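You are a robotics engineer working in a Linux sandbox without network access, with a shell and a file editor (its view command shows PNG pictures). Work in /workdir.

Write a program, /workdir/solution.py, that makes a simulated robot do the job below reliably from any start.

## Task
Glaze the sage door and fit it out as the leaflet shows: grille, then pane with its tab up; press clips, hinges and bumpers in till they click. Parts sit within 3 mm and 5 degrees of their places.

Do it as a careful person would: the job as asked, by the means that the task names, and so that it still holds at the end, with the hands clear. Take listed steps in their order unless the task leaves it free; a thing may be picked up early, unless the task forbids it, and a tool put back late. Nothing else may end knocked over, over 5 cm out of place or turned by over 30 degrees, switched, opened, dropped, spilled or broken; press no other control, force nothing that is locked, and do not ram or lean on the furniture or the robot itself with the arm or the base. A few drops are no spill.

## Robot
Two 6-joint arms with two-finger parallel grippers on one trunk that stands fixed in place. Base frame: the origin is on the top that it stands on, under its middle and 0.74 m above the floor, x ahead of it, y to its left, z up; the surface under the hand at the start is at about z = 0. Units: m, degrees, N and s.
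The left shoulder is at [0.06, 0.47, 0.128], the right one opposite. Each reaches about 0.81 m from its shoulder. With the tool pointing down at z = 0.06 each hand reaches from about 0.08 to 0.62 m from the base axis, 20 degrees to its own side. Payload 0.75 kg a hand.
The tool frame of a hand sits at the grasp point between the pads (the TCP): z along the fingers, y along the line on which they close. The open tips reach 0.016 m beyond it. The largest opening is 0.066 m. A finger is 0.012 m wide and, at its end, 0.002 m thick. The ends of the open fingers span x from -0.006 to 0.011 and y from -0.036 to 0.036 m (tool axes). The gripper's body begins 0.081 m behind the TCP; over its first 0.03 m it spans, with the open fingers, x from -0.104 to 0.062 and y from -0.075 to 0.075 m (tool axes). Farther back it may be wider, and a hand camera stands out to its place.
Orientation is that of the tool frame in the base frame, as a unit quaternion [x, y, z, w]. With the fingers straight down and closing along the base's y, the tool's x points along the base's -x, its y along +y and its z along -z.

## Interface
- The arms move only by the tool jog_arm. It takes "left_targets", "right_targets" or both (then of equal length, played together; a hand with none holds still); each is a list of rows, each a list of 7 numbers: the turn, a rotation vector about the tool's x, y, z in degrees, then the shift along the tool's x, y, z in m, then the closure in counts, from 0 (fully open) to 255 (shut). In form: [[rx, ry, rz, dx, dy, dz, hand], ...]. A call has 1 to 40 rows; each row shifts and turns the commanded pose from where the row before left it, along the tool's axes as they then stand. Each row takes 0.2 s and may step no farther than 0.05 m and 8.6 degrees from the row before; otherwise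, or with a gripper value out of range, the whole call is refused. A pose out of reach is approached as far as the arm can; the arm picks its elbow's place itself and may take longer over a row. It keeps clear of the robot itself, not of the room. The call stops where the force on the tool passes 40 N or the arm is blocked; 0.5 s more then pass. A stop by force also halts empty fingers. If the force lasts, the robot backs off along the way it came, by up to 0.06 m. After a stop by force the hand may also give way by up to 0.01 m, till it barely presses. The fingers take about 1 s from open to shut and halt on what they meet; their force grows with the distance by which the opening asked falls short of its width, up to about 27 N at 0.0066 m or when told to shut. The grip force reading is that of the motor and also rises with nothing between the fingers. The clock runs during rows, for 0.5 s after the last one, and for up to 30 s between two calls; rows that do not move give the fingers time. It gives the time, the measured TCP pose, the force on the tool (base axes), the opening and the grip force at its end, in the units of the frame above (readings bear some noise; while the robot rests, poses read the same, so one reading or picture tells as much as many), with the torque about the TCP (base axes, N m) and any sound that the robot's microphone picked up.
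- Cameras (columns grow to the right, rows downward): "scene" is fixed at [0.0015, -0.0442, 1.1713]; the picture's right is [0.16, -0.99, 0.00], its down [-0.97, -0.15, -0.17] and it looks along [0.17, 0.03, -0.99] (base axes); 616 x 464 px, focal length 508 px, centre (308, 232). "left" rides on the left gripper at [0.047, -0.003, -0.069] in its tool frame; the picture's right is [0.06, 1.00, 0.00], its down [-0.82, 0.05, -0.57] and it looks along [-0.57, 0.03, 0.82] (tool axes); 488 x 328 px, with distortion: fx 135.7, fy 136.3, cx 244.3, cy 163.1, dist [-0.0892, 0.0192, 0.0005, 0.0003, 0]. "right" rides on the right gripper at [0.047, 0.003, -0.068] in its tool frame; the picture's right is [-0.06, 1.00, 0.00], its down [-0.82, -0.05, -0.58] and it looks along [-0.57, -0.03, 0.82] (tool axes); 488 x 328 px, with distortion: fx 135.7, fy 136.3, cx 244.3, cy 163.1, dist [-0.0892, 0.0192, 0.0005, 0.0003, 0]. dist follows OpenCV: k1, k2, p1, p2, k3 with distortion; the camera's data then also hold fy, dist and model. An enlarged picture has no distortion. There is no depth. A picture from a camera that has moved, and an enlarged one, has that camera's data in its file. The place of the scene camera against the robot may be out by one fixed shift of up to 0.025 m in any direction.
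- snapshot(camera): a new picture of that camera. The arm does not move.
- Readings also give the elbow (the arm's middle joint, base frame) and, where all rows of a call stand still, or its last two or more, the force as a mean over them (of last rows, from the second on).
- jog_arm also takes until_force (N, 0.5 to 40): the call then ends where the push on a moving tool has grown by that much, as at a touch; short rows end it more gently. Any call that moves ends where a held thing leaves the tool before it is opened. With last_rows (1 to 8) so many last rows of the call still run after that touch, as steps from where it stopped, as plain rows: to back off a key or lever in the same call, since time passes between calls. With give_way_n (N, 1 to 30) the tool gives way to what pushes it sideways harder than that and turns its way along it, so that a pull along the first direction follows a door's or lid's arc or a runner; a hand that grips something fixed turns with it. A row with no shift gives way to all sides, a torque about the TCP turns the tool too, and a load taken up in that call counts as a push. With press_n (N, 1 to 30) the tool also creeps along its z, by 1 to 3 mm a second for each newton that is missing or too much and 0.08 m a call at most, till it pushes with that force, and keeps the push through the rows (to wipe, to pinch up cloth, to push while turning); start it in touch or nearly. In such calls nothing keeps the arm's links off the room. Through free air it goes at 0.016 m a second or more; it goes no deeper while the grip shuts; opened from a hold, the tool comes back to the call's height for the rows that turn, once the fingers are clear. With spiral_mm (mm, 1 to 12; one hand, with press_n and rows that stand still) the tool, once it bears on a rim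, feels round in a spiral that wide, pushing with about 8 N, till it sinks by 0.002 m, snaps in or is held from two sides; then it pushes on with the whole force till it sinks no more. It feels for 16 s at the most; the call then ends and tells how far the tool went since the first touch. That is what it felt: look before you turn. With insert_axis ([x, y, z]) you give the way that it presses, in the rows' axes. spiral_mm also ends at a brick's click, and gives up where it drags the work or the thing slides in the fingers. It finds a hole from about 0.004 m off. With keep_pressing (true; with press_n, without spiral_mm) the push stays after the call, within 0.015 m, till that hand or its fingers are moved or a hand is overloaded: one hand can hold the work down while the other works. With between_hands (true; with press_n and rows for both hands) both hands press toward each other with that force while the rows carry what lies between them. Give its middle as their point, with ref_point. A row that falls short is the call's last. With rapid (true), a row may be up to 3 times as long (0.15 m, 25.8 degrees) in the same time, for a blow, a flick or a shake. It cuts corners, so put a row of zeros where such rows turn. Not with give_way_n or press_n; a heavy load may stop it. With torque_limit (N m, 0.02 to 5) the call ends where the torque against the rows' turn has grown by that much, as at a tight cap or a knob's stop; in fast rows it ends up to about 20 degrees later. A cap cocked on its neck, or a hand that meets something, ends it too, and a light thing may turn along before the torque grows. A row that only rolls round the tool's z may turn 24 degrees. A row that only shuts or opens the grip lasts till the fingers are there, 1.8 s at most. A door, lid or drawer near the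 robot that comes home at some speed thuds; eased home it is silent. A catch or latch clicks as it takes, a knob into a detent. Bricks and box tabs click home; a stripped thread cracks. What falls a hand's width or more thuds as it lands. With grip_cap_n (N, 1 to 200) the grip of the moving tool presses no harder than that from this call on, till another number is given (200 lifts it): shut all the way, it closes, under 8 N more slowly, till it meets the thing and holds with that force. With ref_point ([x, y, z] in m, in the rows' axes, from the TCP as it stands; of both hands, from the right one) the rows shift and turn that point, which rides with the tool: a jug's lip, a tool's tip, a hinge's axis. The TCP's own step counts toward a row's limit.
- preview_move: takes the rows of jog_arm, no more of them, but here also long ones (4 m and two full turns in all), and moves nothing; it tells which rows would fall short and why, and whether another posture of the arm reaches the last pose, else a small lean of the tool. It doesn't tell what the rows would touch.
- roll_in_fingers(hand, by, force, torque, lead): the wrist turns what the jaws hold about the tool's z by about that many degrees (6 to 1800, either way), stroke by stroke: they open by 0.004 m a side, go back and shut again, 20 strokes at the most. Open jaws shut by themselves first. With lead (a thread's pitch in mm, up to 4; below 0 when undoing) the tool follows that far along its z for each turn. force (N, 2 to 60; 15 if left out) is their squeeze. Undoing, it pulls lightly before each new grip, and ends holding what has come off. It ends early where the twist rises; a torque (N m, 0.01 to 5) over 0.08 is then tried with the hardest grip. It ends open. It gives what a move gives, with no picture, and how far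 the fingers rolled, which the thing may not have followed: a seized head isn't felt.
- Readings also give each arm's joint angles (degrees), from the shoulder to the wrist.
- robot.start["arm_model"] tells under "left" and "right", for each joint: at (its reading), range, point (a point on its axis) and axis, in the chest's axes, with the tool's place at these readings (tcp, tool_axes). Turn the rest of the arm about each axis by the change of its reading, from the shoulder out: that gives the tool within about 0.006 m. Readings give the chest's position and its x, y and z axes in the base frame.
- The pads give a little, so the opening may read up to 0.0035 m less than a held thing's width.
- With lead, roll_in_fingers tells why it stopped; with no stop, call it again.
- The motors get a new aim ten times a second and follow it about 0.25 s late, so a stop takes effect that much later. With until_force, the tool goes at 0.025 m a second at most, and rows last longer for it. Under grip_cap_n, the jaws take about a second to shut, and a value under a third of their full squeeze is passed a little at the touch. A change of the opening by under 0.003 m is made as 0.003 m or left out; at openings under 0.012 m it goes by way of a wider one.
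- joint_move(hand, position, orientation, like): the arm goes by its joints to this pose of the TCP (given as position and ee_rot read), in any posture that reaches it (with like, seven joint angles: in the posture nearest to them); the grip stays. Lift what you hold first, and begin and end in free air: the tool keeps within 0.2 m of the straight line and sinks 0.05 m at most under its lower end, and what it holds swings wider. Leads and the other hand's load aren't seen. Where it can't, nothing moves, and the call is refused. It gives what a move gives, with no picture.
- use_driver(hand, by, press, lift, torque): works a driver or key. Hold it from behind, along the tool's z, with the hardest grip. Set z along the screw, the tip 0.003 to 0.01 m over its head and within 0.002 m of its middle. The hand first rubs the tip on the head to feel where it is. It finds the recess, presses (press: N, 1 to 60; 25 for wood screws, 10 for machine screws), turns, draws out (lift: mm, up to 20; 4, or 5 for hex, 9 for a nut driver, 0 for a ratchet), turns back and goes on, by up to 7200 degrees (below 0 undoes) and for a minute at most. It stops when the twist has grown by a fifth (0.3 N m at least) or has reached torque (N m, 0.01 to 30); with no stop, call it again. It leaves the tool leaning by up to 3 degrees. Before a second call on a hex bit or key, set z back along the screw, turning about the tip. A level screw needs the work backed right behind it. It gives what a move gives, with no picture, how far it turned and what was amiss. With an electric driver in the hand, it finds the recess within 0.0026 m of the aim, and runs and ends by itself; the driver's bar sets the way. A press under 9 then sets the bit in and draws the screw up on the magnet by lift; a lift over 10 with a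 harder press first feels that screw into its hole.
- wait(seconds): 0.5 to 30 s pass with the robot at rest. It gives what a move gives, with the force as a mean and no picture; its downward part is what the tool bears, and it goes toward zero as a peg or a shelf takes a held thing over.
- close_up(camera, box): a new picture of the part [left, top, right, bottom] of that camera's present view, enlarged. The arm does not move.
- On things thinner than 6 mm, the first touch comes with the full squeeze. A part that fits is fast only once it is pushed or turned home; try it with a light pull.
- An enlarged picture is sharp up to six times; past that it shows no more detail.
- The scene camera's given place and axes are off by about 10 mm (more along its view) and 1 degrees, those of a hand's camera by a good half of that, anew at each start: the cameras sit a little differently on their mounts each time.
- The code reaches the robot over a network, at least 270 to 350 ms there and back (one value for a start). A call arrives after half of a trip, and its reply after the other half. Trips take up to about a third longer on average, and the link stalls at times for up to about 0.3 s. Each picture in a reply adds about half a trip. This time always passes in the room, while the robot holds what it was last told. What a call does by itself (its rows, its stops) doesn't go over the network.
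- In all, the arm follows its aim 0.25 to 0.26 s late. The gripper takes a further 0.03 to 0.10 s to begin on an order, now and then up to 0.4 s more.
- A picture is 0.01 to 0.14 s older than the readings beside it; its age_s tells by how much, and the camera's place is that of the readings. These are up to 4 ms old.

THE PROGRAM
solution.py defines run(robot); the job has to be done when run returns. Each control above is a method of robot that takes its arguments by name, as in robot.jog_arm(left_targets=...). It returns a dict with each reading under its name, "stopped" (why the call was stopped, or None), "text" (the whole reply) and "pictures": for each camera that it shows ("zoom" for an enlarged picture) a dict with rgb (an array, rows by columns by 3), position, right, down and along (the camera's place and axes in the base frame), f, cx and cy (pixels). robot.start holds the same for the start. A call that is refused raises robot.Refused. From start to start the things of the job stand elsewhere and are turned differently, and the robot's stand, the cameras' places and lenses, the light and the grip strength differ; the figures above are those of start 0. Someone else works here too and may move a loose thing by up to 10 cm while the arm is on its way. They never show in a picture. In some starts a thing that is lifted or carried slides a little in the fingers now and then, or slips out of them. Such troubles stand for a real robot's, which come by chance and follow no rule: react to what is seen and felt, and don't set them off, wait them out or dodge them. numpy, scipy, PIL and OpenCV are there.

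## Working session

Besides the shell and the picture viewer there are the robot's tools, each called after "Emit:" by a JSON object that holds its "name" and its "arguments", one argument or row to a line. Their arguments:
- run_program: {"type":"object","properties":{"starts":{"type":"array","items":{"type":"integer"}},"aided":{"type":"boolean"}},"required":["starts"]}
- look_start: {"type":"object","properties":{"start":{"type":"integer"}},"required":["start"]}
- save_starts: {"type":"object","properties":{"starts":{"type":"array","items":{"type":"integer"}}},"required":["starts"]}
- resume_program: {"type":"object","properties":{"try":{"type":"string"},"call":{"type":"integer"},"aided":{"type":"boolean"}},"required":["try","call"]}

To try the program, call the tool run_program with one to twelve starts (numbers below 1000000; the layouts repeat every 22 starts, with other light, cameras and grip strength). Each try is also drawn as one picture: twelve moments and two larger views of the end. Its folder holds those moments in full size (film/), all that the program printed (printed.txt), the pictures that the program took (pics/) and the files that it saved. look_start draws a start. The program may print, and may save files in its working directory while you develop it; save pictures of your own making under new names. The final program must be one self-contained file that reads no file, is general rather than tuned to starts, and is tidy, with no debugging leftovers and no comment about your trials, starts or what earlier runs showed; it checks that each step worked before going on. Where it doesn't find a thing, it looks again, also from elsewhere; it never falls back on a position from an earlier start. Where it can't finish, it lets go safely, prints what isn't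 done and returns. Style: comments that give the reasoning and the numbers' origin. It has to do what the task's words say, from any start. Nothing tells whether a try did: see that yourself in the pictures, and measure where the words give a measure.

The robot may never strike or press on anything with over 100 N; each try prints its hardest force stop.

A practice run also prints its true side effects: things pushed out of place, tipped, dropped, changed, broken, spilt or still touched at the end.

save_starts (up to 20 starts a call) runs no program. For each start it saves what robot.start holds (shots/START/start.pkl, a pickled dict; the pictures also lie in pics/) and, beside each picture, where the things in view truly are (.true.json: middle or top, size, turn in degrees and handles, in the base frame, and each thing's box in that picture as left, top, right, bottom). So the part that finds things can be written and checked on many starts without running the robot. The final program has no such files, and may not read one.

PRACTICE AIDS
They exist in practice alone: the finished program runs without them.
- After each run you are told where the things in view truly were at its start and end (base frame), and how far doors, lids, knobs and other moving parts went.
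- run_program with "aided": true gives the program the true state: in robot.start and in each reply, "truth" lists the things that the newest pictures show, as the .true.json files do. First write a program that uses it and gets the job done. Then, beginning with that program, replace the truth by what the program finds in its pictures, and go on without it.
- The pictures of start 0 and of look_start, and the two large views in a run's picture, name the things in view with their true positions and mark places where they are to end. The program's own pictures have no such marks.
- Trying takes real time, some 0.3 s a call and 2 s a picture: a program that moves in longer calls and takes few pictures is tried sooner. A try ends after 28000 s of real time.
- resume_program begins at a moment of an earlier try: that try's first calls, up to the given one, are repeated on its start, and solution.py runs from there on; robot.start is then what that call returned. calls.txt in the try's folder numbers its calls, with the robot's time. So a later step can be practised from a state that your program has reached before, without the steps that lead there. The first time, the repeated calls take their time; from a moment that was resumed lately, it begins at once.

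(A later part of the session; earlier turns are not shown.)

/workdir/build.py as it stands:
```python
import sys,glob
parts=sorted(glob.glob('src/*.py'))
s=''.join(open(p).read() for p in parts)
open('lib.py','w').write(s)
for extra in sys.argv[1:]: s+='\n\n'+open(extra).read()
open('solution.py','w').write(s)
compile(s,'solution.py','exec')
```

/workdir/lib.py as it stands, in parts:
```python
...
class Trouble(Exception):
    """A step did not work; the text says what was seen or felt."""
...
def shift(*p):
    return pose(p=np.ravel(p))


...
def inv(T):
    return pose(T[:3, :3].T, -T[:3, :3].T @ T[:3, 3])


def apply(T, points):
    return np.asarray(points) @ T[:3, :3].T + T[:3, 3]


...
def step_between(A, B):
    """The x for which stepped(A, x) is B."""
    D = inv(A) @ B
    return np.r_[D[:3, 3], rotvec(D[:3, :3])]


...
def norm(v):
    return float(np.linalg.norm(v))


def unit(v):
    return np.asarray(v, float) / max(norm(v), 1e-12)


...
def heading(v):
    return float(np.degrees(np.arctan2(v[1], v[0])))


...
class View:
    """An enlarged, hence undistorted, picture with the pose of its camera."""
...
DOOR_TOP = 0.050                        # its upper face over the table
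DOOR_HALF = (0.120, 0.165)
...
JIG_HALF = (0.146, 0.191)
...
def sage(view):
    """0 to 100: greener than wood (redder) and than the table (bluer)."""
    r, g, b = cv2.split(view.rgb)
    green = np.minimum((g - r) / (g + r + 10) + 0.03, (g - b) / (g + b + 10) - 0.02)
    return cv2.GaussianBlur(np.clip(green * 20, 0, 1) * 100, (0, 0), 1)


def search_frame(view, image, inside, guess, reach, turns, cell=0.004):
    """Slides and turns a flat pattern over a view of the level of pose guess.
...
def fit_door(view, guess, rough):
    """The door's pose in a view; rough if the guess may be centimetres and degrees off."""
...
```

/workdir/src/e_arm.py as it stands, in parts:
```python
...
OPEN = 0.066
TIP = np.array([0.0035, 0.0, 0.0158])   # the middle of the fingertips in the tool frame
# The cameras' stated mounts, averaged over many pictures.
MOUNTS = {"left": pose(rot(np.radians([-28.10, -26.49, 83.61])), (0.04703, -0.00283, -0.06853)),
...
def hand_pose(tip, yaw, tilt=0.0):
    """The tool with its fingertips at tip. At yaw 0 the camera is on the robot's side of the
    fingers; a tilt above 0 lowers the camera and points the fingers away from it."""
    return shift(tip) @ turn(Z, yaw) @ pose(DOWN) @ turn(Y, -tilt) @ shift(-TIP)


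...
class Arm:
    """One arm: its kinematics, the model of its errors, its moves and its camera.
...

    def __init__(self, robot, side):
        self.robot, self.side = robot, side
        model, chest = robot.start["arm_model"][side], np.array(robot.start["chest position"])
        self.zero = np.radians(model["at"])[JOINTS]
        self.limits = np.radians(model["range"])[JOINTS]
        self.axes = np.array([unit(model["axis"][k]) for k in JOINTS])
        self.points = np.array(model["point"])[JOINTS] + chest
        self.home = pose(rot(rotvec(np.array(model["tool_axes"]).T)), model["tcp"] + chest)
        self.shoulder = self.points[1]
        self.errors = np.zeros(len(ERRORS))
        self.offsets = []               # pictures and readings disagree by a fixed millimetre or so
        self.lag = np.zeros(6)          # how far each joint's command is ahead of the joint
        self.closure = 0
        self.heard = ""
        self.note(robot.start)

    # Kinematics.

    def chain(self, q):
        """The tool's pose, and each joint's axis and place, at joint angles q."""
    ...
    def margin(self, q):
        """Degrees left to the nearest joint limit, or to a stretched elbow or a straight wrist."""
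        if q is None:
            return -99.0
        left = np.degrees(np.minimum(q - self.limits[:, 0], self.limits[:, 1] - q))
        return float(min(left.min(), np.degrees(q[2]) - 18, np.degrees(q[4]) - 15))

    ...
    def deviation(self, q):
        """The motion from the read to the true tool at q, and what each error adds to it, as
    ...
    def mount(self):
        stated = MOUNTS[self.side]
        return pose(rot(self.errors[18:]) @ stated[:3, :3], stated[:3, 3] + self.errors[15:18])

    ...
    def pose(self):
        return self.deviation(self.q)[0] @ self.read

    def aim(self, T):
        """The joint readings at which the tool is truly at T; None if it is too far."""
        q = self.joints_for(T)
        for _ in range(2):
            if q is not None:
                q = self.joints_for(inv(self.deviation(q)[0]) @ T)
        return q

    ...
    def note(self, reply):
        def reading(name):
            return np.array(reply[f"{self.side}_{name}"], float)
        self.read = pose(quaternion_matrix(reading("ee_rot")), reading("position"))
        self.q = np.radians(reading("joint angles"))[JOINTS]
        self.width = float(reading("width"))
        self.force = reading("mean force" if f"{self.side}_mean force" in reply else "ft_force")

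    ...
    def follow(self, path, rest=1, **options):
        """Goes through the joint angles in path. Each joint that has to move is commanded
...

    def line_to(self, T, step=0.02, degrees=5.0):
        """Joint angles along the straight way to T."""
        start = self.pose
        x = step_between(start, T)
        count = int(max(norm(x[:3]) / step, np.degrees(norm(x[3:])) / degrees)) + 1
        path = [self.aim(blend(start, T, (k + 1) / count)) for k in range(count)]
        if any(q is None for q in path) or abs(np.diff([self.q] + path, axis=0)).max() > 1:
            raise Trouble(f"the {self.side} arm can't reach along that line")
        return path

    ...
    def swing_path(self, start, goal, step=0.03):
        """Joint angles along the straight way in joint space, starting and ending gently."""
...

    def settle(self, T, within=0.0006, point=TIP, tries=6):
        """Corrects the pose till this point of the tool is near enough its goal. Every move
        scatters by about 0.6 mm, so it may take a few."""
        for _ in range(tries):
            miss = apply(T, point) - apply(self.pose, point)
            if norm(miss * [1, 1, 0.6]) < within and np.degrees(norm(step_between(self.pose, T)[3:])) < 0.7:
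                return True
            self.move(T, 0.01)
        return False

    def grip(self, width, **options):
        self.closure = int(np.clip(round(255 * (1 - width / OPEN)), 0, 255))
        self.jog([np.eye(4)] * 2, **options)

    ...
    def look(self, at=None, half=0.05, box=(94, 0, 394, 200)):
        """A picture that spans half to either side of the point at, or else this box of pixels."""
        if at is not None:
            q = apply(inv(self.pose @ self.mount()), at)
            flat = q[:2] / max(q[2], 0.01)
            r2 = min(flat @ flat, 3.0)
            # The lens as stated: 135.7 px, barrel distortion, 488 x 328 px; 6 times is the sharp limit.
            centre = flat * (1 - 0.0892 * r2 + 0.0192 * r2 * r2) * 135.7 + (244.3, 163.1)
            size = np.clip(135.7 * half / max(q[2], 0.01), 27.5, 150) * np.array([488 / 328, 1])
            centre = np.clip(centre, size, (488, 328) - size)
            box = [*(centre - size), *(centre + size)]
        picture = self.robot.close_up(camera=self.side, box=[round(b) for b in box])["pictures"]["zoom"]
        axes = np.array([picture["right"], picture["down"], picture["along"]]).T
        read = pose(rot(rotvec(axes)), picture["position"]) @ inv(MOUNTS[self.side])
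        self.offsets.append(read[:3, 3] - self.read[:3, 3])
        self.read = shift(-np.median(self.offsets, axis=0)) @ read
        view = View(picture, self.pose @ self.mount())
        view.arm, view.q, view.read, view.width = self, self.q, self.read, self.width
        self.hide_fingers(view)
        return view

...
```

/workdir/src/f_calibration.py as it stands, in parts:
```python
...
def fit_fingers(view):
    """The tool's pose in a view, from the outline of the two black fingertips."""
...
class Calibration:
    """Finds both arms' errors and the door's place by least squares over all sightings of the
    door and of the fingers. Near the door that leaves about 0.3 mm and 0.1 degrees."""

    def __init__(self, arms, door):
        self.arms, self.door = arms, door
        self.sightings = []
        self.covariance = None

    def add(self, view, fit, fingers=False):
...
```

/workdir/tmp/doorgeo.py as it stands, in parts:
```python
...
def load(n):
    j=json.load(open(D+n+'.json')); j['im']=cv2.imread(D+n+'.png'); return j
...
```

```bash
cd /workdir; python3 - <<'E'
import json,glob
for s in range(22):
    T={}
    for f in glob.glob(f'shots/{s}/**/*.true.json',recursive=True):
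        d=json.load(open(f))
        d=d if isinstance(d,list) else d.get('things',d)
        for t in d: T[(t['name'],tuple(t['centre']))]=t
    print(s,' '.join("%s(%d,%d,%d y%d t%d)"%({'glazing grille':'G','acrylic pane':'P','glazing clip':'c','press-in hinge':'H','stem bumper':'b','sage door':'D','fittings board':'F','glazing rest':'R','leaflet':'L'}.get(k[0],k[0]),*[v*1000 for v in t['centre']],t.get('yaw',0),t.get('tilt',0)) for k,t in sorted(T.items()) if k[0] not in('glazing rest',)))
E
```

```text
0 P(468,496,36 y-13 t0) F(322,-334,14 y-90 t0) c(144,-337,9 y-29 t0) c(276,-511,9 y-132 t0) c(359,-326,18 y125 t0) c(407,-212,9 y-149 t0) G(427,325,25 y-13 t0) L(635,-132,133 y-83 t0) H(118,-236,14 y-55 t21) H(293,-413,23 y-46 t21) D(335,-5,40 y-90 t0) b(178,-77,6 y175 t92) b(254,-235,15 y175 t92)
1 P(367,589,36 y-6 t0) F(359,-275,14 y-104 t0) c(132,42,9 y65 t0) c(133,-333,9 y-148 t0) c(232,-252,18 y79 t0) c(364,-223,18 y61 t0) G(349,414,25 y-6 t0) L(642,119,133 y-85 t0) H(132,-64,14 y51 t21) H(439,-227,23 y160 t21) D(335,95,40 y-90 t0) b(302,-342,15 y-27 t92) b(378,-383,15 y-3 t92)
2 P(309,486,36 y-6 t0) F(315,-340,14 y-90 t0) c(121,-58,9 y164 t0) c(133,-285,9 y-139 t0) c(263,-275,18 y104 t0) c(462,-412,9 y-5 t0) G(291,311,25 y-6 t0) L(634,54,133 y-83 t0) H(254,-408,23 y-3 t21) H(359,-274,23 y152 t21) D(335,-5,40 y-90 t0) b(325,-502,6 y-93 t92) b(368,5,18 y40 t92)
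3 P(350,590,36 y11 t0) F(315,-240,14 y-90 t0) c(140,-248,9 y-102 t0) c(203,-406,9 y45 t0) c(357,-119,9 y51 t180) c(424,-265,18 y60 t0) G(384,417,25 y11 t0) L(643,154,133 y-88 t0) H(155,-157,15 y88 t23) H(333,-319,23 y-117 t21) D(335,95,40 y-90 t0) b(534,-376,6 y17 t92)
4 P(323,661,36 y-1 t0) F(265,-190,14 y-90 t0) c(78,-57,9 y-137 t0) c(84,-123,9 y170 t0) c(91,-228,9 y-116 t0) c(180,-198,18 y108 t0) G(320,485,25 y-1 t0) L(581,190,133 y-93 t0) H(217,-409,14 y134 t21) H(466,-142,14 y6 t21) D(285,145,40 y-90 t0)
5 P(280,606,36 y25 t0) F(318,-256,14 y-84 t0) c(117,-203,9 y65 t0) c(127,-317,9 y31 t0) c(133,-272,9 y83 t0) c(137,-48,9 y48 t0) G(355,447,25 y25 t0) L(642,-13,133 y-88 t0) H(258,-384,16 y-86 t29) H(468,-181,15 y-141 t25) D(335,95,40 y-90 t0) b(103,-122,6 y-162 t92) b(314,-351,15 y89 t92)
6 P(334,497,36 y6 t0) F(315,-340,14 y-90 t0) c(141,-339,9 y26 t0) c(225,-479,9 y-80 t0) c(300,-237,18 y-14 t0) c(353,-456,9 y113 t0) G(351,322,25 y6 t0) H(98,-174,14 y-163 t21) H(450,-351,16 y105 t11) D(335,-5,40 y-90 t0) b(27,-217,6 y123 t92)
7 P(355,597,36 y16 t0) F(315,-240,14 y-90 t0) c(131,-279,9 y54 t0) c(163,-354,9 y-158 t0) c(347,-258,18 y165 t0) c(463,-133,9 y9 t0) G(404,428,25 y16 t0) L(625,49,133 y-87 t0) H(157,-153,16 y-133 t11) H(441,-279,23 y101 t8) D(335,95,40 y-90 t0) b(197,-47,18 y142 t92) b(351,-402,6 y-128 t92)
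8 P(291,386,36 y-18 t0) F(315,-440,14 y-90 t0) c(117,-151,9 y-121 t0) c(189,-317,9 y-21 t0) c(223,-603,9 y30 t0) c(311,-557,9 y113 t0) G(238,218,25 y-18 t0) H(33,-291,14 y54 t21) H(386,-482,23 y-178 t21) D(335,-105,40 y-90 t0) b(232,-361,15 y170 t92) b(482,-481,6 y15 t92)
9 P(373,563,36 y-18 t0) F(315,-290,14 y-90 t0) c(153,-156,9 y-123 t0) c(156,-203,9 y61 t0) c(304,-408,9 y23 t0) c(462,-225,9 y-4 t0) G(319,396,25 y-18 t0) H(370,-395,16 y0 t11) H(481,-362,14 y-76 t21) D(335,45,40 y-90 t0) b(62,-172,6 y-53 t92) b(311,-243,16 y-70 t92)
10 P(361,383,36 y-9 t0) F(315,-440,14 y-90 t0) c(130,-187,9 y-26 t0) c(297,-369,18 y13 t0) c(338,-513,18 y38 t0) c(418,-556,9 y-115 t0) G(333,209,25 y-9 t0) H(256,-619,14 y25 t21) H(447,-410,25 y40 t18) D(335,-105,40 y-90 t0) b(166,-606,6 y-18 t92)
11 P(282,583,36 y25 t0) F(315,-240,14 y-90 t0) c(185,-366,9 y110 t0) c(254,-340,18 y-70 t0) c(299,-368,9 y-28 t0) c(303,-122,13 y62 t154) G(357,424,25 y25 t0) L(636,15,133 y-94 t0) H(31,-169,14 y40 t21) H(355,-244,23 y50 t21) D(335,95,40 y-90 t0) b(284,133,18 y-90 t92) b(474,-383,6 y-154 t92)
12 P(331,484,36 y-1 t0) F(331,-365,14 y-99 t0) c(110,-211,9 y-5 t0) c(221,-272,18 y174 t0) c(273,-240,9 y54 t0) c(361,-283,18 y2 t0) G(327,308,25 y-1 t0) H(400,-507,17 y-171 t26) H(465,-287,20 y-107 t31) D(285,-5,40 y-90 t0) b(223,-397,15 y149 t92) b(289,-451,15 y-65 t92)
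13 P(372,532,36 y-3 t0) F(345,-341,14 y-70 t0) c(137,-78,9 y-180 t0) c(152,-261,9 y143 t0) c(154,-196,9 y47 t0) c(493,-333,9 y87 t0) G(362,357,25 y-3 t0) L(633,39,133 y-92 t0) H(318,-387,23 y46 t21) H(423,-252,27 y61 t0) D(335,45,40 y-90 t0) b(266,-231,7 y44 t92)
14 P(378,534,36 y5 t0) F(344,-315,14 y-97 t0) c(239,-191,9 y53 t0) c(353,-321,18 y125 t0) c(364,-403,18 y-58 t0) c(451,-198,12 y-161 t94) G(392,359,25 y5 t0) L(642,-58,133 y-82 t0) H(49,-313,14 y-100 t21) H(159,-70,14 y6 t22) D(335,45,40 y-90 t0) b(77,-157,6 y152 t92) b(389,-326,15 y71 t92)
15 P(363,592,36 y2 t0) F(391,-270,14 y-96 t0) c(122,-123,9 y53 t0) c(142,65,9 y-174 t180) c(206,-404,9 y-71 t0) c(336,-339,18 y-63 t0) G(367,416,25 y2 t0) L(609,79,133 y-93 t0) H(115,-230,14 y-35 t21) H(434,-406,16 y146 t25) D(335,95,40 y-90 t0) b(108,-11,6 y-102 t92) b(356,-202,15 y134 t92)
16 P(408,590,36 y7 t0) F(354,-262,14 y-80 t0) c(138,9,9 y99 t0) c(139,48,9 y-94 t0) c(362,-146,9 y-3 t0) c(439,-123,9 y74 t180) G(431,416,25 y7 t0) L(653,89,133 y-90 t0) H(194,-267,15 y128 t24) H(481,-299,23 y168 t21) D(335,95,40 y-90 t0) b(319,46,18 y-29 t92) b(423,-349,15 y-157 t92)
17 P(295,586,36 y5 t0) F(391,-236,14 y-91 t0) c(137,133,9 y97 t180) c(212,-363,9 y180 t0) c(388,-260,18 y-160 t0) c(405,-164,18 y-130 t0) G(309,411,25 y5 t0) L(634,120,133 y-85 t0) H(148,-250,14 y108 t21) H(520,-293,22 y54 t7) D(335,95,40 y-90 t0) b(104,-171,6 y124 t92) b(152,-22,6 y-92 t92)
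18 P(425,650,36 y-8 t0) F(310,-195,14 y-89 t0) c(293,-260,18 y172 t0) c(296,-299,18 y178 t0) c(304,-347,9 y42 t0) c(464,-94,9 y142 t180) G(402,475,25 y-8 t0) L(648,107,133 y-88 t0) H(276,-103,23 y86 t21) H(380,-223,23 y-174 t21) D(335,145,40 y-90 t0) b(71,50,6 y162 t92) b(300,-195,15 y-103 t92)
19 P(321,525,36 y-4 t0) F(265,-290,14 y-90 t0) c(104,-157,9 y166 t0) c(107,-218,9 y46 t0) c(183,-210,17 y148 t41) c(419,-352,9 y102 t0) G(309,349,25 y-4 t0) L(596,-64,133 y-89 t0) H(271,-474,14 y131 t21) H(387,-188,16 y93 t11) D(285,45,40 y-90 t0) b(94,128,6 y113 t92)
20 P(376,406,36 y-4 t0) F(315,-440,14 y-90 t0) c(151,-583,9 y84 t0) c(423,-316,9 y-5 t180) c(455,-469,9 y0 t0) c(469,-417,9 y-41 t0) G(364,230,25 y-4 t0) H(52,-171,14 y97 t21) H(300,-467,23 y144 t21) D(335,-105,40 y-90 t0) b(228,-592,6 y79 t92) b(341,-203,18 y125 t92)
21 P(322,596,36 y7 t0) F(315,-240,14 y-90 t0) c(132,-86,9 y87 t180) c(138,-135,9 y-141 t0) c(172,-329,9 y75 t0) c(405,-258,18 y47 t0) G(342,421,25 y7 t0) L(619,-35,133 y-95 t0) H(287,-370,14 y106 t21) H(379,-117,15 y89 t22) D(335,95,40 y-90 t0) b(169,-168,8 y178 t180) b(229,-284,15 y-109 t92)
```

View /workdir/start0/pics/000_scene.png

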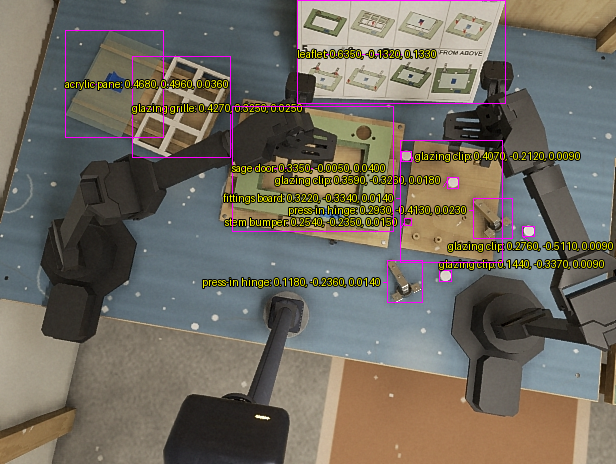

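```bash
cd /workdir && python3 - <<'E'
import pickle,numpy as np
np.set_printoptions(precision=3,suppress=True,linewidth=200)
for s in range(0,22,3):
    S=pickle.load(open(f'shots/{s}/start.pkl','rb'))
    print(s,S['left_position'],S['right_position'],S['left_ee_rot'],S['chest position'])
m=S['arm_model']['right']
for k in m: print(k,m[k])
print(S.keys()); print(S['text'][:1500])
E
cat shots/0/pics/*scene*.true.json | head -c 1800; ls shots/0 shots/0/pics; nproc; free -g
```

```text
0 [0.2865, 0.0289, 0.2428] [0.3593, -0.3044, 0.2444] [0.003, 1.0, 0.007, -0.003] [-0.0002, -0.0001, 0.1279]
3 [0.3961, 0.4694, 0.2397] [0.4223, -0.3497, 0.2444] [0.001, 1.0, 0.002, -0.007] [-0.0003, -0.0001, 0.128]
6 [0.3964, 0.4697, 0.2967] [0.3086, -0.2816, 0.3025] [0.0, 1.0, 0.002, -0.008] [-0.0002, 0.0, 0.1281]
9 [0.3961, 0.4696, 0.279] [0.31, -0.2808, 0.2844] [0.002, 1.0, 0.001, -0.007] [0.0001, -0.0001, 0.128]
12 [0.396, 0.4693, 0.263] [0.318, -0.3083, 0.2687] [0.002, 1.0, 0.002, -0.007] [-0.0001, 0.0001, 0.1281]
15 [0.328, 0.1291, 0.2433] [0.3155, -0.1578, 0.2434] [0.003, 1.0, 0.006, -0.005] [0.0001, 0.0002, 0.128]
18 [0.3091, 0.1718, 0.2763] [0.3409, -0.0911, 0.2428] [0.002, 1.0, 0.005, -0.004] [-0.0002, 0.0002, 0.1281]
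21 [0.3279, 0.1295, 0.2432] [0.3091, -0.1704, 0.2438] [0.002, 1.0, 0.006, -0.005] [-0.0001, -0.0, 0.128]
at [50.25, 6.64, 0.0, 78.72, 0.0, 95.56, 49.94]
range [[-175.0, 175.0], [-104.0, 70.0], [0.0, 0.0], [2.0, 178.0], [-175.0, 175.0], [-105.0, 126.0], [-175.0, 175.0]]
point [[0.06, -0.47, -0.048], [0.06, -0.47, 0.0], [0.06, -0.47, 0.0], [0.12, -0.3979, 0.2911], [0.2474, -0.2446, 0.3073], [0.3112, -0.1679, 0.3154], [0.3101, -0.1692, 0.2107]]
axis [[0.0, 0.0, 1.0], [-0.7689, 0.6394, 0.0], [0.0, 0.0, 0.0], [-0.7689, 0.6394, 0.0], [0.6373, 0.7664, 0.0809], [-0.7689, 0.6394, -0.0001], [-0.0102, -0.0124, -0.9999]]
slides [False, False, False, False, False, False, False]
tcp [0.3092, -0.1704, 0.1157]
tool_axes [[-0.9999, -0.0046, 0.0095], [-0.0048, 0.9999, -0.0123], [-0.0094, -0.0124, -0.9999]]
dict_keys(['stopped', 'text', 'time', 'left_position', 'left_ee_rot', 'left_ft_force', 'left_moment', 'left_width', 'left_grasp_force', 'left_joint angles', 'left_elbow', 'right_position', 'right_ee_rot', 'right_ft_force', 'right_moment', 'right_width', 'right_grasp_force', 'right_joint angles', 'right_elbow', 'chest position', 'chest axes', 'pictures', 'arm_model'])
time: 0.0
left_position: [0.3279, 0.1295, 0.2432]
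left_ee_rot: [0.002, 1.0, 0.006, -0.005]
left_ft_force: [0.8, -0.5, -0.6]
left_moment: [0.0, -0.02, 0.01]
left_width: 0.0659
left_grasp_force: 0.1
left_joint angles: [51.8, 16.0, 0.0, 65.8, 0.1, 99.1, 51.5]
left_elbow: [0.146, 0.36, 0.3999]
right_position: [0.3091, -0.1704, 0.2438]
right_ee_rot: [-0.003, 1.0, -0.006, -0.004]
right_ft_force: [-0.4, -0.2, -0.2]
right_moment: [-0.01, 0.0, 0.02]
right_width: 0.0659
right_grasp_force: 0.1
right_joint angles: [50.3, 6.6, 0.0, 78.7, 0.0, 95.6, 49.9]
right_elbow: [0.1199, -0.3981, 0.419]
chest position: [-0.0001, -0.0, 0.128]
chest axes: [[1.0, 0.0004, 0.0], [-0.0004, 1.0, 0.0], [0.0, 0.0, 1.0]]
{"time_s": 0.0, "things": [{"name": "glazing grille", "centre": [0.427, 0.325, 0.025], "size": [0.234, 0.144, 0.008], "yaw": -13.0, "tilt": 0, "foot_top_z": [0.021, 0.029], "box": [132, 56, 230, 157]}, {"name": "acrylic pane", "centre": [0.468, 0.496, 0.036], "size": [0.234, 0.144, 0.03], "yaw": -13.0, "tilt": 0, "foot_top_z": [0.021, 0.051], "box": [65, 30, 163, 137]}, {"name": "glazing clip", "centre": [0.407, -0.212, 0.009], "size": [0.024, 0.024, 0.018], "yaw": -149.0, "tilt": 0, "foot_top_z": [0.0, 0.018], "box": [401, 151, 411, 161]}, {"name": "glazing clip", "centre": [0.359, -0.326, 0.018], "size": [0.024, 0.024, 0.018], "yaw": 125.0, "tilt": 0, "foot_top_z": [0.009, 0.027], "box": [447, 177, 458, 188]}, {"name": "glazing clip", "centre": [0.144, -0.337, 0.009], "size": [0.024, 0.024, 0.018], "yaw": -29.0, "tilt": 0, "foot_top_z": [0.0, 0.018], "box": [439, 270, 451, 281]}, {"name": "glazing clip", "centre": [0.276, -0.511, 0.009], "size": [0.024, 0.024, 0.018], "yaw": -132.0, "tilt": 0, "foot_top_z": [0.0, 0.018], "box": [522, 226, 534, 236]}, {"name": "press-in hinge", "centre": [0.118, -0.236, 0.014], "size": [0.066, 0.085, 0.035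], "yaw": -55.0, "tilt": 21, "foot_top_z": [-0.018, 0.045], "box": [387, 260, 422, 302]}, {"name": "press-in hinge", "centre": [0.293, -0.413, 0.023], "size": [0.066, 0.085, 0.035], "yaw": -46.0, "tilt": 21, "foot_top_z": [-0.009, 0.054], "box": [473, 198, 512, 238]}, {"name": "stem bumper", "centre": [0.178, -0.077, 0.006], "size": [0.013, 0.013, 0.016], "yaw": 175.0, "tilt": 92, "foot_top_z": [-0.003, 0.015]}, {"name": "stem bumper", "centre": [0.254, -0.235, 0.015], "size": [0.013, 0.013, 0.016], "yaw": 175.0, "tilt": 92, "foot_top_z": [0.008, 0.023], "box": [404, 218, 411, 225]}, {"name": "sage door", "centre": [0.335, -0.005, 0.0shots/0:
pics
start.pkl

shots/0/pics:
000_left.json
000_left.png
000_left.true.json
000_right.json
000_right.png
000_right.true.json
000_scene.json
000_scene.png
000_scene.true.json
2
               total        used        free      shared  buff/cache   available
Mem:               3           0           3           0           0           3
Swap:              0           0           0
```

```bash
cd /workdir && cat > src/d_room.py <<'E'


# ---------------------------------------------------------------- keeping clear

# Cuts through a finger: z, then the range of x, then the range of y from the gripping face.
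FINGER_CUTS = np.array([(0.0158, -0.0015, 0.0085, 0.0, 0.002), (-0.0242, -0.0156, 0.0163, 0.004, 0.0197),
                        (-0.0810, -0.0350, 0.0280, 0.008, 0.0420)])
BODY = np.array([(x, y, z) for z in (-0.081, -0.111) for x, half in
                 ((-0.104, 0.025), (-0.07, 0.03), (-0.035, 0.075), (0, 0.075), (0.03, 0.075), (0.062, 0.03))
                 for y in np.linspace(-half, half, 5)])


def hand_shape(width):
    """Points on the outside of the hand, in the tool frame, at this opening."""
    behind = TIP[2] - np.array([0, 0.004, 0.009, 0.015, 0.022, 0.03, 0.04, 0.055, 0.075])
    cuts = np.array([np.interp(-behind, -FINGER_CUTS[:, 0], column) for column in FINGER_CUTS.T]).T
    fingers = [(x, side * (width / 2 + y), z) for z, x0, x1, *ys in cuts
               for x in (x0, (x0 + x1) / 2, x1) for y in ys for side in (-1, 1)]
    return np.vstack([fingers, BODY])


class Room:
    """What stands about, as named boxes: a pose and three half sizes each."""

    def __init__(self):
        self.boxes = {}
        self.put("table", shift(0.3, 0, -0.5), (2, 2, 0.5))
        self.put("pole", shift(-0.02, 0, 0.5), (0.05, 0.035, 0.5))
        self.put("pole's foot", shift(0, 0, 0), (0.05, 0.05, 0.03))
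        for y in (-0.47, 0.47):
            self.put(f"arm's foot {y}", shift(0.01, y, 0), (0.155, 0.105, 0.09))

    def put(self, name, T, half):
        self.boxes[name] = (inv(T), np.array(half, float))

    def gap(self, points, skip=()):
        """The least distance from the points to any box; below 0 inside one."""
        least = np.inf
        for name, (into, half) in self.boxes.items():
            if name not in skip:
                out = abs(apply(into, points)) - half
                least = min(least, (np.linalg.norm(np.maximum(out, 0), axis=1) + np.minimum(out.max(1), 0)).min())
        return least
E
python3 - <<'E'
import re
p='/workdir/src/e_arm.py'; s=open(p).read()
s=s.replace('''    def __init__(self, robot, side):
        self.robot, self.side = robot, side
''','''    def __init__(self, robot, side, room):
        self.robot, self.side, self.room = robot, side, room
''')
s=s.replace('''        self.heard = ""
        self.note(robot.start)
''','''        self.heard = ""
        self.load = np.zeros((0, 3))    # points on what the hand holds, in the tool frame
        self.note(robot.start)
''')
s=s.replace('''    def settle(self''','''    def shape(self):
        return np.vstack([hand_shape(self.width), self.load])

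    def clear_at(self, q):
        """Whether hand and load pass over everything loose, and with the forearm well by all else."""
        tool, _, points = self.chain(q)
        hand = apply(self.deviation(q)[0] @ tool, self.shape())
        forearm = np.vstack([np.linspace(points[2], points[4], 6), points[5]])
        return hand[:, 2].min() > OVER_LOOSE and self.room.gap(hand) > 0.015 and self.room.gap(forearm) > 0.045

    def raised(self, T, height):
        """T lifted till hand and load are this high, and drawn in where the arm is too short for that."""
        rise = max(0, height - apply(T, self.shape())[:, 2].min())
        inward = unit((self.shoulder - T[:3, 3]) * [1, 1, 0])
        for back in np.arange(0, 0.2, 0.01):
            above = shift(rise * Z + back * inward) @ T
            if self.margin(self.aim(above)) > -8:
                return above
        raise Trouble(f"the {self.side} arm can't rise there")

    def travel(self, T, step=0.03):
        """Goes to T through free air: up, round by the joints and down, no higher than need be."""
        hub = self.aim(hand_pose(self.shoulder * [1, 1, 0] + unit([1, -self.shoulder[1], 0]) * 0.3 + 0.2 * Z, 0))
        for height, via in ((0.075, []), (0.11, []), (0.15, []), (0.2, []), (0.15, [hub])):
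            up, over = self.raised(self.pose, height), self.raised(T, height)
            corners = [self.aim(up), *via, self.aim(over)]
            swing = [q for a, b in zip(corners, corners[1:]) for q in self.swing_path(a, b, step)]
            if all(self.clear_at(q) for q in swing[:-1]):
                break
        else:
            raise Trouble(f"no free way for the {self.side} arm")
        rise = self.line_to(up, 0.02) if norm(step_between(self.pose, up)) > 0.002 else []
        fall = self.line_to(T, 0.015, start=over) if norm(step_between(over, T)) > 0.002 else []
        if self.follow(rise + swing + fall, rest=2):
            raise Trouble(f"the {self.side} arm met something on its way")

    def settle(self''')
s=s.replace('''    def line_to(self, T, step=0.02, degrees=5.0):
        """Joint angles along the straight way to T."""
        start = self.pose
''','''    def line_to(self, T, step=0.02, degrees=5.0, start=None):
        """Joint angles along the straight way to T."""
        start = self.pose if start is None else start
''')
s=s.replace('''abs(np.diff([self.q] + path, axis=0)).max() > 1''','''abs(np.diff([self.aim(start)] + path, axis=0)).max() > 1''')
s=s.replace('''TIP = np.array([0.0035, 0.0, 0.0158])   # the middle of the fingertips in the tool frame
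''','''OVER_LOOSE = 0.06                       # nothing that lies about is higher than the pane's tab, 51 mm
''')
open(p,'w').write(s)
p='/workdir/src/d_room.py'; s=open(p).read()
s=s.replace('''# Cuts through''','''TIP = np.array([0.0035, 0.0, 0.0158])   # the middle of the fingertips in the tool frame
# Cuts through''')
open(p,'w').write(s)
E
cat > src/g_cell.py <<'E'


# ---------------------------------------------------------------- setting up

# Looks at the door that show up each joint's error: the spot looked at (x, and y toward the
# arm's own side), the fingertips' distance from it, yaw toward the other arm, and tilt.
DOOR_LOOKS = [(0.00, 0.06, 0.15, 20, 0), (-0.02, 0.08, 0.12, 50, 0), (0.02, 0.10, 0.10, 95, 0),
              (-0.06, 0.11, 0.09, -20, 0), (-0.04, 0.08, 0.09, -75, 0), (-0.03, 0.00, 0.09, 65, 30),
              (0.04, 0.11, 0.09, 40, -20), (-0.07, 0.12, 0.08, 5, 35), (0.06, 0.10, 0.08, 150, 0)]


def viewpoint(at, distance, yaw, tilt=0.0):
    """The tool pose that shows a spot just clear of the fingertips."""
    return hand_pose(at, yaw, tilt) @ shift(-0.02, 0, -distance)


class Cell:
    """The two arms, calibrated against the door, and the room round them."""

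    def __init__(self, robot):
        self.room = Room()
        self.arms = self.left, self.right = [Arm(robot, side, self.room) for side in ("left", "right")]
        self.calibration = Calibration(self.arms, None)

    @property
    def door(self):
        return self.calibration.door

    def park(self, arm):
        arm.travel(hand_pose((0.34, arm.shoulder[1], 0.22), 0))

    def use(self, arm):
        """Clears the other arm out of this one's way."""
        for other in self.arms:
            if other is not arm and abs(other.pose[1, 3] - other.shoulder[1]) > 0.04:
                self.park(other)
        return arm

    def look_from(self, arm, at, distance, yaw, tilt=0.0):
        """Goes where the camera sees this spot, or as near to that as the arm safely can."""
        inward = unit((arm.shoulder - at) * [1, 1, 0])
        for back in np.arange(0, 0.3, 0.015):
            T = viewpoint(at + back * inward, distance, yaw, tilt)
            q = arm.aim(T)
            if arm.margin(q) > 5 and arm.clear_at(q):
                return arm.travel(T)
        raise Trouble(f"the {arm.side} arm can't look there")

    def measure_fingers(self, arm):
        for width, box in ((0.034, (199, 110, 289, 170)), (0.012, (203, 112, 285, 167)), (OPEN, (174, 100, 314, 194))):
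            arm.grip(width)
            view = arm.look(box=box)
            fit = fit_fingers(view)
            if fit.share > 0.6:
                self.calibration.add(view, fit, fingers=True)
        if not any(sighting[0] is arm for sighting in self.calibration.sightings):
            raise Trouble(f"the {arm.side} camera doesn't show its fingers")

    def find_door(self):
        for arm, y, yaw in ((self.left, 0.08, -30), (self.right, -0.08, 30), (self.left, 0.2, -70), (self.right, -0.2, 70)):
            self.look_from(self.use(arm), np.array([0.3, y, DOOR_TOP]), 0.2, yaw)
            view = arm.look(box=(64, 0, 424, 242))
            T, score = search_frame(view, sage(view), door_pattern, shift(0.32, 0, DOOR_TOP), (0.12, 0.25), range(-24, 25, 4))
            if score > 0.35:
                self.calibration.door = T
                return self.fence_door()
        raise Trouble("the door is not to be seen")

    def fence_door(self):
        self.room.put("jig", self.door @ shift(0, 0, -DOOR_TOP), (*JIG_HALF, 0.012))
        self.room.put("door", self.door @ shift(0, 0, -DOOR_TOP), (*np.add(DOOR_HALF, 0.012), DOOR_TOP))
        # The leaflet leans back from about 60 mm behind the jig, somewhere along its length.
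        self.room.put("leaflet", self.door @ shift(JIG_HALF[0] + 0.16, -0.035, 0.08), (0.1, 0.31, 0.14))

    def sight_door(self, view, rough=False):
        """Improves the calibration by this view, if it shows the door well."""
        fit = fit_door(view, self.door, rough)
        good = fit.share > (0.8 if rough else 0.6) and fit.count > 60
        if good:
            self.calibration.add(view, fit)
            self.fence_door()
        return good

    def calibrate(self, arm):
        own = np.sign(arm.shoulder[1])
        seen = 0
        for x, y, distance, yaw, tilt in DOOR_LOOKS * 2:
            self.look_from(self.use(arm), apply(self.door, (x, y * own, 0)), distance, -yaw * own, tilt)
            seen += self.sight_door(arm.look(), rough=True)
            if seen == len(DOOR_LOOKS):
                return
        if seen < 6:
            raise Trouble(f"the {arm.side} camera doesn't make out the door")

    def set_up(self):
        for arm in self.arms:
            self.park(arm)
            self.measure_fingers(arm)
        self.find_door()
        for arm in self.arms:
            self.calibrate(arm)
E
python3 - <<'E'
p='/workdir/src/f_calibration.py'; s=open(p).read()
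open(p,'w').write(s)
E
cat > dev.py <<'E'
# ---- development helpers (never part of the final program)
import pickle, time, traceback
LOG = open('log.txt', 'w')
def say(*a):
    def f(x):
        if isinstance(x, np.ndarray): return np.array2string(x, precision=2, suppress_small=True, max_line_width=250)
        if isinstance(x, float): return '%.3f' % x
        return str(x)
    LOG.write(' '.join(f(x) for x in a) + '\n'); LOG.flush()
class Spy:
    def __init__(s, robot): s.r = robot; s.start = robot.start; s.Refused = robot.Refused; s.n = 0; s.last = robot.start; s.calls = open('mycalls.txt', 'w'); s.truth = {}
    def __getattr__(s, name):
        def call(**k):
            r = getattr(s.r, name)(**k); s.n += 1
            if name != 'close_up': s.last = r
            if 'truth' in r: s.truth = r['truth']
            opts = {a: (len(b) if a.endswith('targets') else b) for a, b in k.items()}
            side = 'left' if 'left_targets' in k else 'right'
            extra = {a: b for a, b in r.items() if a not in s.start and a not in ('truth',)}
            s.calls.write(f"{s.n} {name} {opts} " + (f"t={r.get('time')} p={r.get(side+'_position')} F={r.get(side+'_ft_force')} w={r.get(side+'_width')} g={r.get(side+'_grasp_force')} stop={r.get('stopped')} {extra}" if name != 'close_up' else '') + '\n'); s.calls.flush()
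            return r
        return call
def keep(view, tag, **extra):
    d = dict(rgb=view.raw, f=view.f, centre=view.centre, camera=view.camera, hidden=view.hidden.copy(), width=view.width, side=view.arm.side, mount=view.arm.mount(), n=view.arm.robot.n, **extra)
    pickle.dump(d, open('v%03d_%s.pkl' % (view.arm.robot.n, tag), 'wb'))
_init = View.__init__
def _init2(s, picture, camera): _init(s, picture, camera); s.raw = picture['rgb']
View.__init__ = _init2
_sight = Cell.sight_door
def _sight2(s, view, rough=False):
    f = fit_door(view, s.door, rough); e = step_between(s.door, f.T)
    say('door', view.arm.side, view.arm.robot.n, 'share', f.share, f.count, 'mm', e[:3] * 1e3, 'deg', np.degrees(e[3:]))
    return _sight(s, view, rough)
Cell.sight_door = _sight2
def save_state(cell, name='state.pkl'):
    pickle.dump(dict(door=cell.door, n=cell.left.robot.n, start={k: v for k, v in cell.left.robot.start.items() if k != 'pictures'},
        arms=[{k: v for k, v in vars(a).items() if k not in ('robot', 'room')} for a in cell.arms],
        sightings=[(cell.arms.index(s[0]),) + s[1:] for s in cell.calibration.sightings]), open(name, 'wb'))
def load_state(robot, name):
    S = pickle.load(open(name, 'rb')); robot.start = S['start']; cell = Cell(robot)
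    for a, d in zip(cell.arms, S['arms']): vars(a).update(d)
    cell.calibration.door = S['door']; cell.calibration.sightings = [(cell.arms[s[0]],) + s[1:] for s in S['sightings']]; cell.fence_door()
    robot.n = S['n']
    return cell
E
cat > exp1.py <<'E'
import json,glob
def run(robot):
    robot=Spy(robot)
    cell=Cell(robot)
    try:
        cell.set_up()
        for a in cell.arms: say(a.side,np.degrees(a.errors[:10]),a.errors[10:13]*1e3,a.errors[15:18]*1e3,np.degrees(a.errors[18:]))
        say(cell.door[:3,3]*1e3,heading(cell.door[:3,0]))
        cell.park(cell.right)
        save_state(cell); say('saved at',robot.n)
    except Exception: say(traceback.format_exc()); print(traceback.format_exc()[-600:])
E
python3 build.py dev.py exp1.py
```

```text
(no output)
```

Emit:
{"name": "run_program", "arguments": {
  "starts": [0,16]
}}

```text
start 0: the program ran to its end; ended at 7 s after 3 calls; force stops 0; side effects: none; picture: runs/010_start0/film.png
truly, at the start (base frame, m): glazing grille middle [0.427, 0.325, 0.025], turned -13.0 degrees; acrylic pane middle [0.468, 0.496, 0.036], turned -13.0 degrees; glazing clip middle [0.407, -0.212, 0.009], turned -149.0 degrees; glazing clip middle [0.359, -0.326, 0.018], turned 125.0 degrees; glazing clip middle [0.144, -0.337, 0.009], turned -29.0 degrees; glazing clip middle [0.276, -0.511, 0.009], turned -132.0 degrees; press-in hinge middle [0.118, -0.236, 0.014], turned -55.0 degrees; press-in hinge middle [0.293, -0.413, 0.023], turned -46.0 degrees; stem bumper middle [0.178, -0.077, 0.006], turned 175.0 degrees; stem bumper middle [0.254, -0.235, 0.015], turned 175.0 degrees; sage door middle [0.335, -0.005, 0.04], turned -90.0 degrees; fittings board middle [0.322, -0.334, 0.014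], turned -90.0 degrees; leaflet middle [0.635, -0.132, 0.133], turned -83.0 degrees
truly, at the end (base frame, m): glazing grille middle [0.427, 0.325, 0.025], turned -13.0 degrees; acrylic pane middle [0.468, 0.496, 0.036], turned -13.0 degrees; glazing clip middle [0.407, -0.212, 0.009], turned -149.0 degrees; glazing clip middle [0.359, -0.326, 0.018], turned 125.0 degrees; glazing clip middle [0.144, -0.337, 0.009], turned -29.0 degrees; glazing clip middle [0.276, -0.511, 0.009], turned -132.0 degrees; press-in hinge middle [0.118, -0.236, 0.014], turned -55.0 degrees; press-in hinge middle [0.293, -0.413, 0.023], turned -46.0 degrees; stem bumper middle [0.178, -0.077, 0.006], turned 175.0 degrees; stem bumper middle [0.254, -0.235, 0.015], turned 175.0 degrees; fittings board middle [0.322, -0.334, 0.014], turned -90.0 degrees; glazing rest middle [0.448, 0.41, 0.011], turned -103.0 degrees; leaflet middle [0.635, -0.132, 0.133], turned -83.0 degrees; sage door middle [0.335, -0.005, 0.04], turned -90.0 degrees
ngers(arm)
    ~~~~~~~~~~~~~~~~~~~~^^^^^
  File "solution.py", line 773, in measure_fingers
    self.calibration.add(view, fit, fingers=True)
    ~~~~~~~~~~~~~~~~~~~~^^^^^^^^^^^^^^^^^^^^^^^^^
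  File "solution.py", line 688, in add
    self.improve()
    ~~~~~~~~~~~~^^
  File "solution.py", line 718, in improve
    self.door = shift(change[-3], change[-2], 0) @ self.door @ pose(rot(Z * change[-1]))
                ~~~~~~~~~~~~~~~~~~~~~~~~~~~~~~~~~^~~~~~~~~~~
ValueError: matmul: Input operand 1 does not have enough dimensions (has 0, gufunc core with signature (n?,k),(k,m?)->(n?,m?) requires 1)

start 16: the program ran to its end; ended at 6 s after 3 calls; force stops 0; side effects: none; picture: runs/010_start16/film.png
truly, at the start (base frame, m): glazing grille middle [0.431, 0.416, 0.025], turned 7.0 degrees; acrylic pane middle [0.408, 0.59, 0.036], turned 7.0 degrees; glazing clip middle [0.138, 0.009, 0.009], turned 99.0 degrees; glazing clip middle [0.362, -0.146, 0.009], turned -3.0 degrees; glazing clip middle [0.139, 0.048, 0.009], turned -94.0 degrees; glazing clip middle [0.439, -0.123, 0.009], turned 74.0 degrees; press-in hinge middle [0.194, -0.267, 0.015], turned 128.0 degrees; press-in hinge middle [0.481, -0.299, 0.023], turned 168.0 degrees; stem bumper middle [0.423, -0.349, 0.015], turned -157.0 degrees; stem bumper middle [0.319, 0.046, 0.018], turned -29.0 degrees; sage door middle [0.335, 0.095, 0.04], turned -90.0 degrees; fittings board middle [0.354, -0.262, 0.014], turned -80.0 degrees; leaflet middle [0.653, 0.089, 0.133], turned -90.0 degrees; glazing rest middle [0.42, 0.503, 0.011], turned -83.0 degrees
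truly, at the end (base frame, m): glazing grille middle [0.431, 0.416, 0.025], turned 7.0 degrees; acrylic pane middle [0.408, 0.59, 0.036], turned 7.0 degrees; glazing clip middle [0.138, 0.009, 0.009], turned 99.0 degrees; glazing clip middle [0.362, -0.146, 0.009], turned -3.0 degrees; glazing clip middle [0.139, 0.048, 0.009], turned -94.0 degrees; glazing clip middle [0.439, -0.123, 0.009], turned 74.0 degrees; press-in hinge middle [0.194, -0.267, 0.015], turned 128.0 degrees; press-in hinge middle [0.481, -0.299, 0.023], turned 168.0 degrees; stem bumper middle [0.423, -0.349, 0.015], turned -157.0 degrees; stem bumper middle [0.319, 0.046, 0.018], turned -29.0 degrees; glazing rest middle [0.42, 0.503, 0.011], turned -83.0 degrees; fittings board middle [0.354, -0.262, 0.014], turned -80.0 degrees; sage door middle [0.335, 0.095, 0.04], turned -90.0 degrees
ngers(arm)
    ~~~~~~~~~~~~~~~~~~~~^^^^^
  File "solution.py", line 773, in measure_fingers
    self.calibration.add(view, fit, fingers=True)
    ~~~~~~~~~~~~~~~~~~~~^^^^^^^^^^^^^^^^^^^^^^^^^
  File "solution.py", line 688, in add
    self.improve()
    ~~~~~~~~~~~~^^
  File "solution.py", line 718, in improve
    self.door = shift(change[-3], change[-2], 0) @ self.door @ pose(rot(Z * change[-1]))
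                ~~~~~~~~~~~~~~~~~~~~~~~~~~~~~~~~~^~~~~~~~~~~
ValueError: matmul: Input operand 1 does not have enough dimensions (has 0, gufunc core with signature (n?,k),(k,m?)->(n?,m?) requires 1)
```

Emit:
{"name": "run_program", "arguments": {
  "starts": [16]
}}

```text
start 16: the program ran to its end; ended at 128 s after 60 calls; force stops 0; side effects: none; picture: runs/011_start16/film.png
truly, at the start (base frame, m): glazing grille middle [0.431, 0.416, 0.025], turned 7.0 degrees; acrylic pane middle [0.408, 0.59, 0.036], turned 7.0 degrees; glazing clip middle [0.138, 0.009, 0.009], turned 99.0 degrees; glazing clip middle [0.362, -0.146, 0.009], turned -3.0 degrees; glazing clip middle [0.139, 0.048, 0.009], turned -94.0 degrees; glazing clip middle [0.439, -0.123, 0.009], turned 74.0 degrees; press-in hinge middle [0.194, -0.267, 0.015], turned 128.0 degrees; press-in hinge middle [0.481, -0.299, 0.023], turned 168.0 degrees; stem bumper middle [0.423, -0.349, 0.015], turned -157.0 degrees; stem bumper middle [0.319, 0.046, 0.018], turned -29.0 degrees; sage door middle [0.335, 0.095, 0.04], turned -90.0 degrees; fittings board middle [0.354, -0.262, 0.014], turned -80.0 degrees; leaflet middle [0.653, 0.089, 0.133], turned -90.0 degrees; glazing rest middle [0.42, 0.503, 0.011], turned -83.0 degrees
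truly, at the end (base frame, m): glazing grille middle [0.431, 0.416, 0.025], turned 7.0 degrees; acrylic pane middle [0.408, 0.59, 0.036], turned 7.0 degrees; glazing clip middle [0.138, 0.009, 0.009], turned 99.0 degrees; glazing clip middle [0.362, -0.146, 0.009], turned -3.0 degrees; glazing clip middle [0.139, 0.048, 0.009], turned -94.0 degrees; glazing clip middle [0.439, -0.123, 0.009], turned 74.0 degrees; press-in hinge middle [0.194, -0.267, 0.015], turned 128.0 degrees; press-in hinge middle [0.481, -0.299, 0.023], turned 168.0 degrees; stem bumper middle [0.423, -0.349, 0.015], turned -157.0 degrees; stem bumper middle [0.319, 0.046, 0.018], turned -29.0 degrees; glazing rest middle [0.42, 0.503, 0.011], turned -83.0 degrees; fittings board middle [0.354, -0.262, 0.014], turned -80.0 degrees; sage door middle [0.335, 0.095, 0.04], turned -90.0 degrees
```

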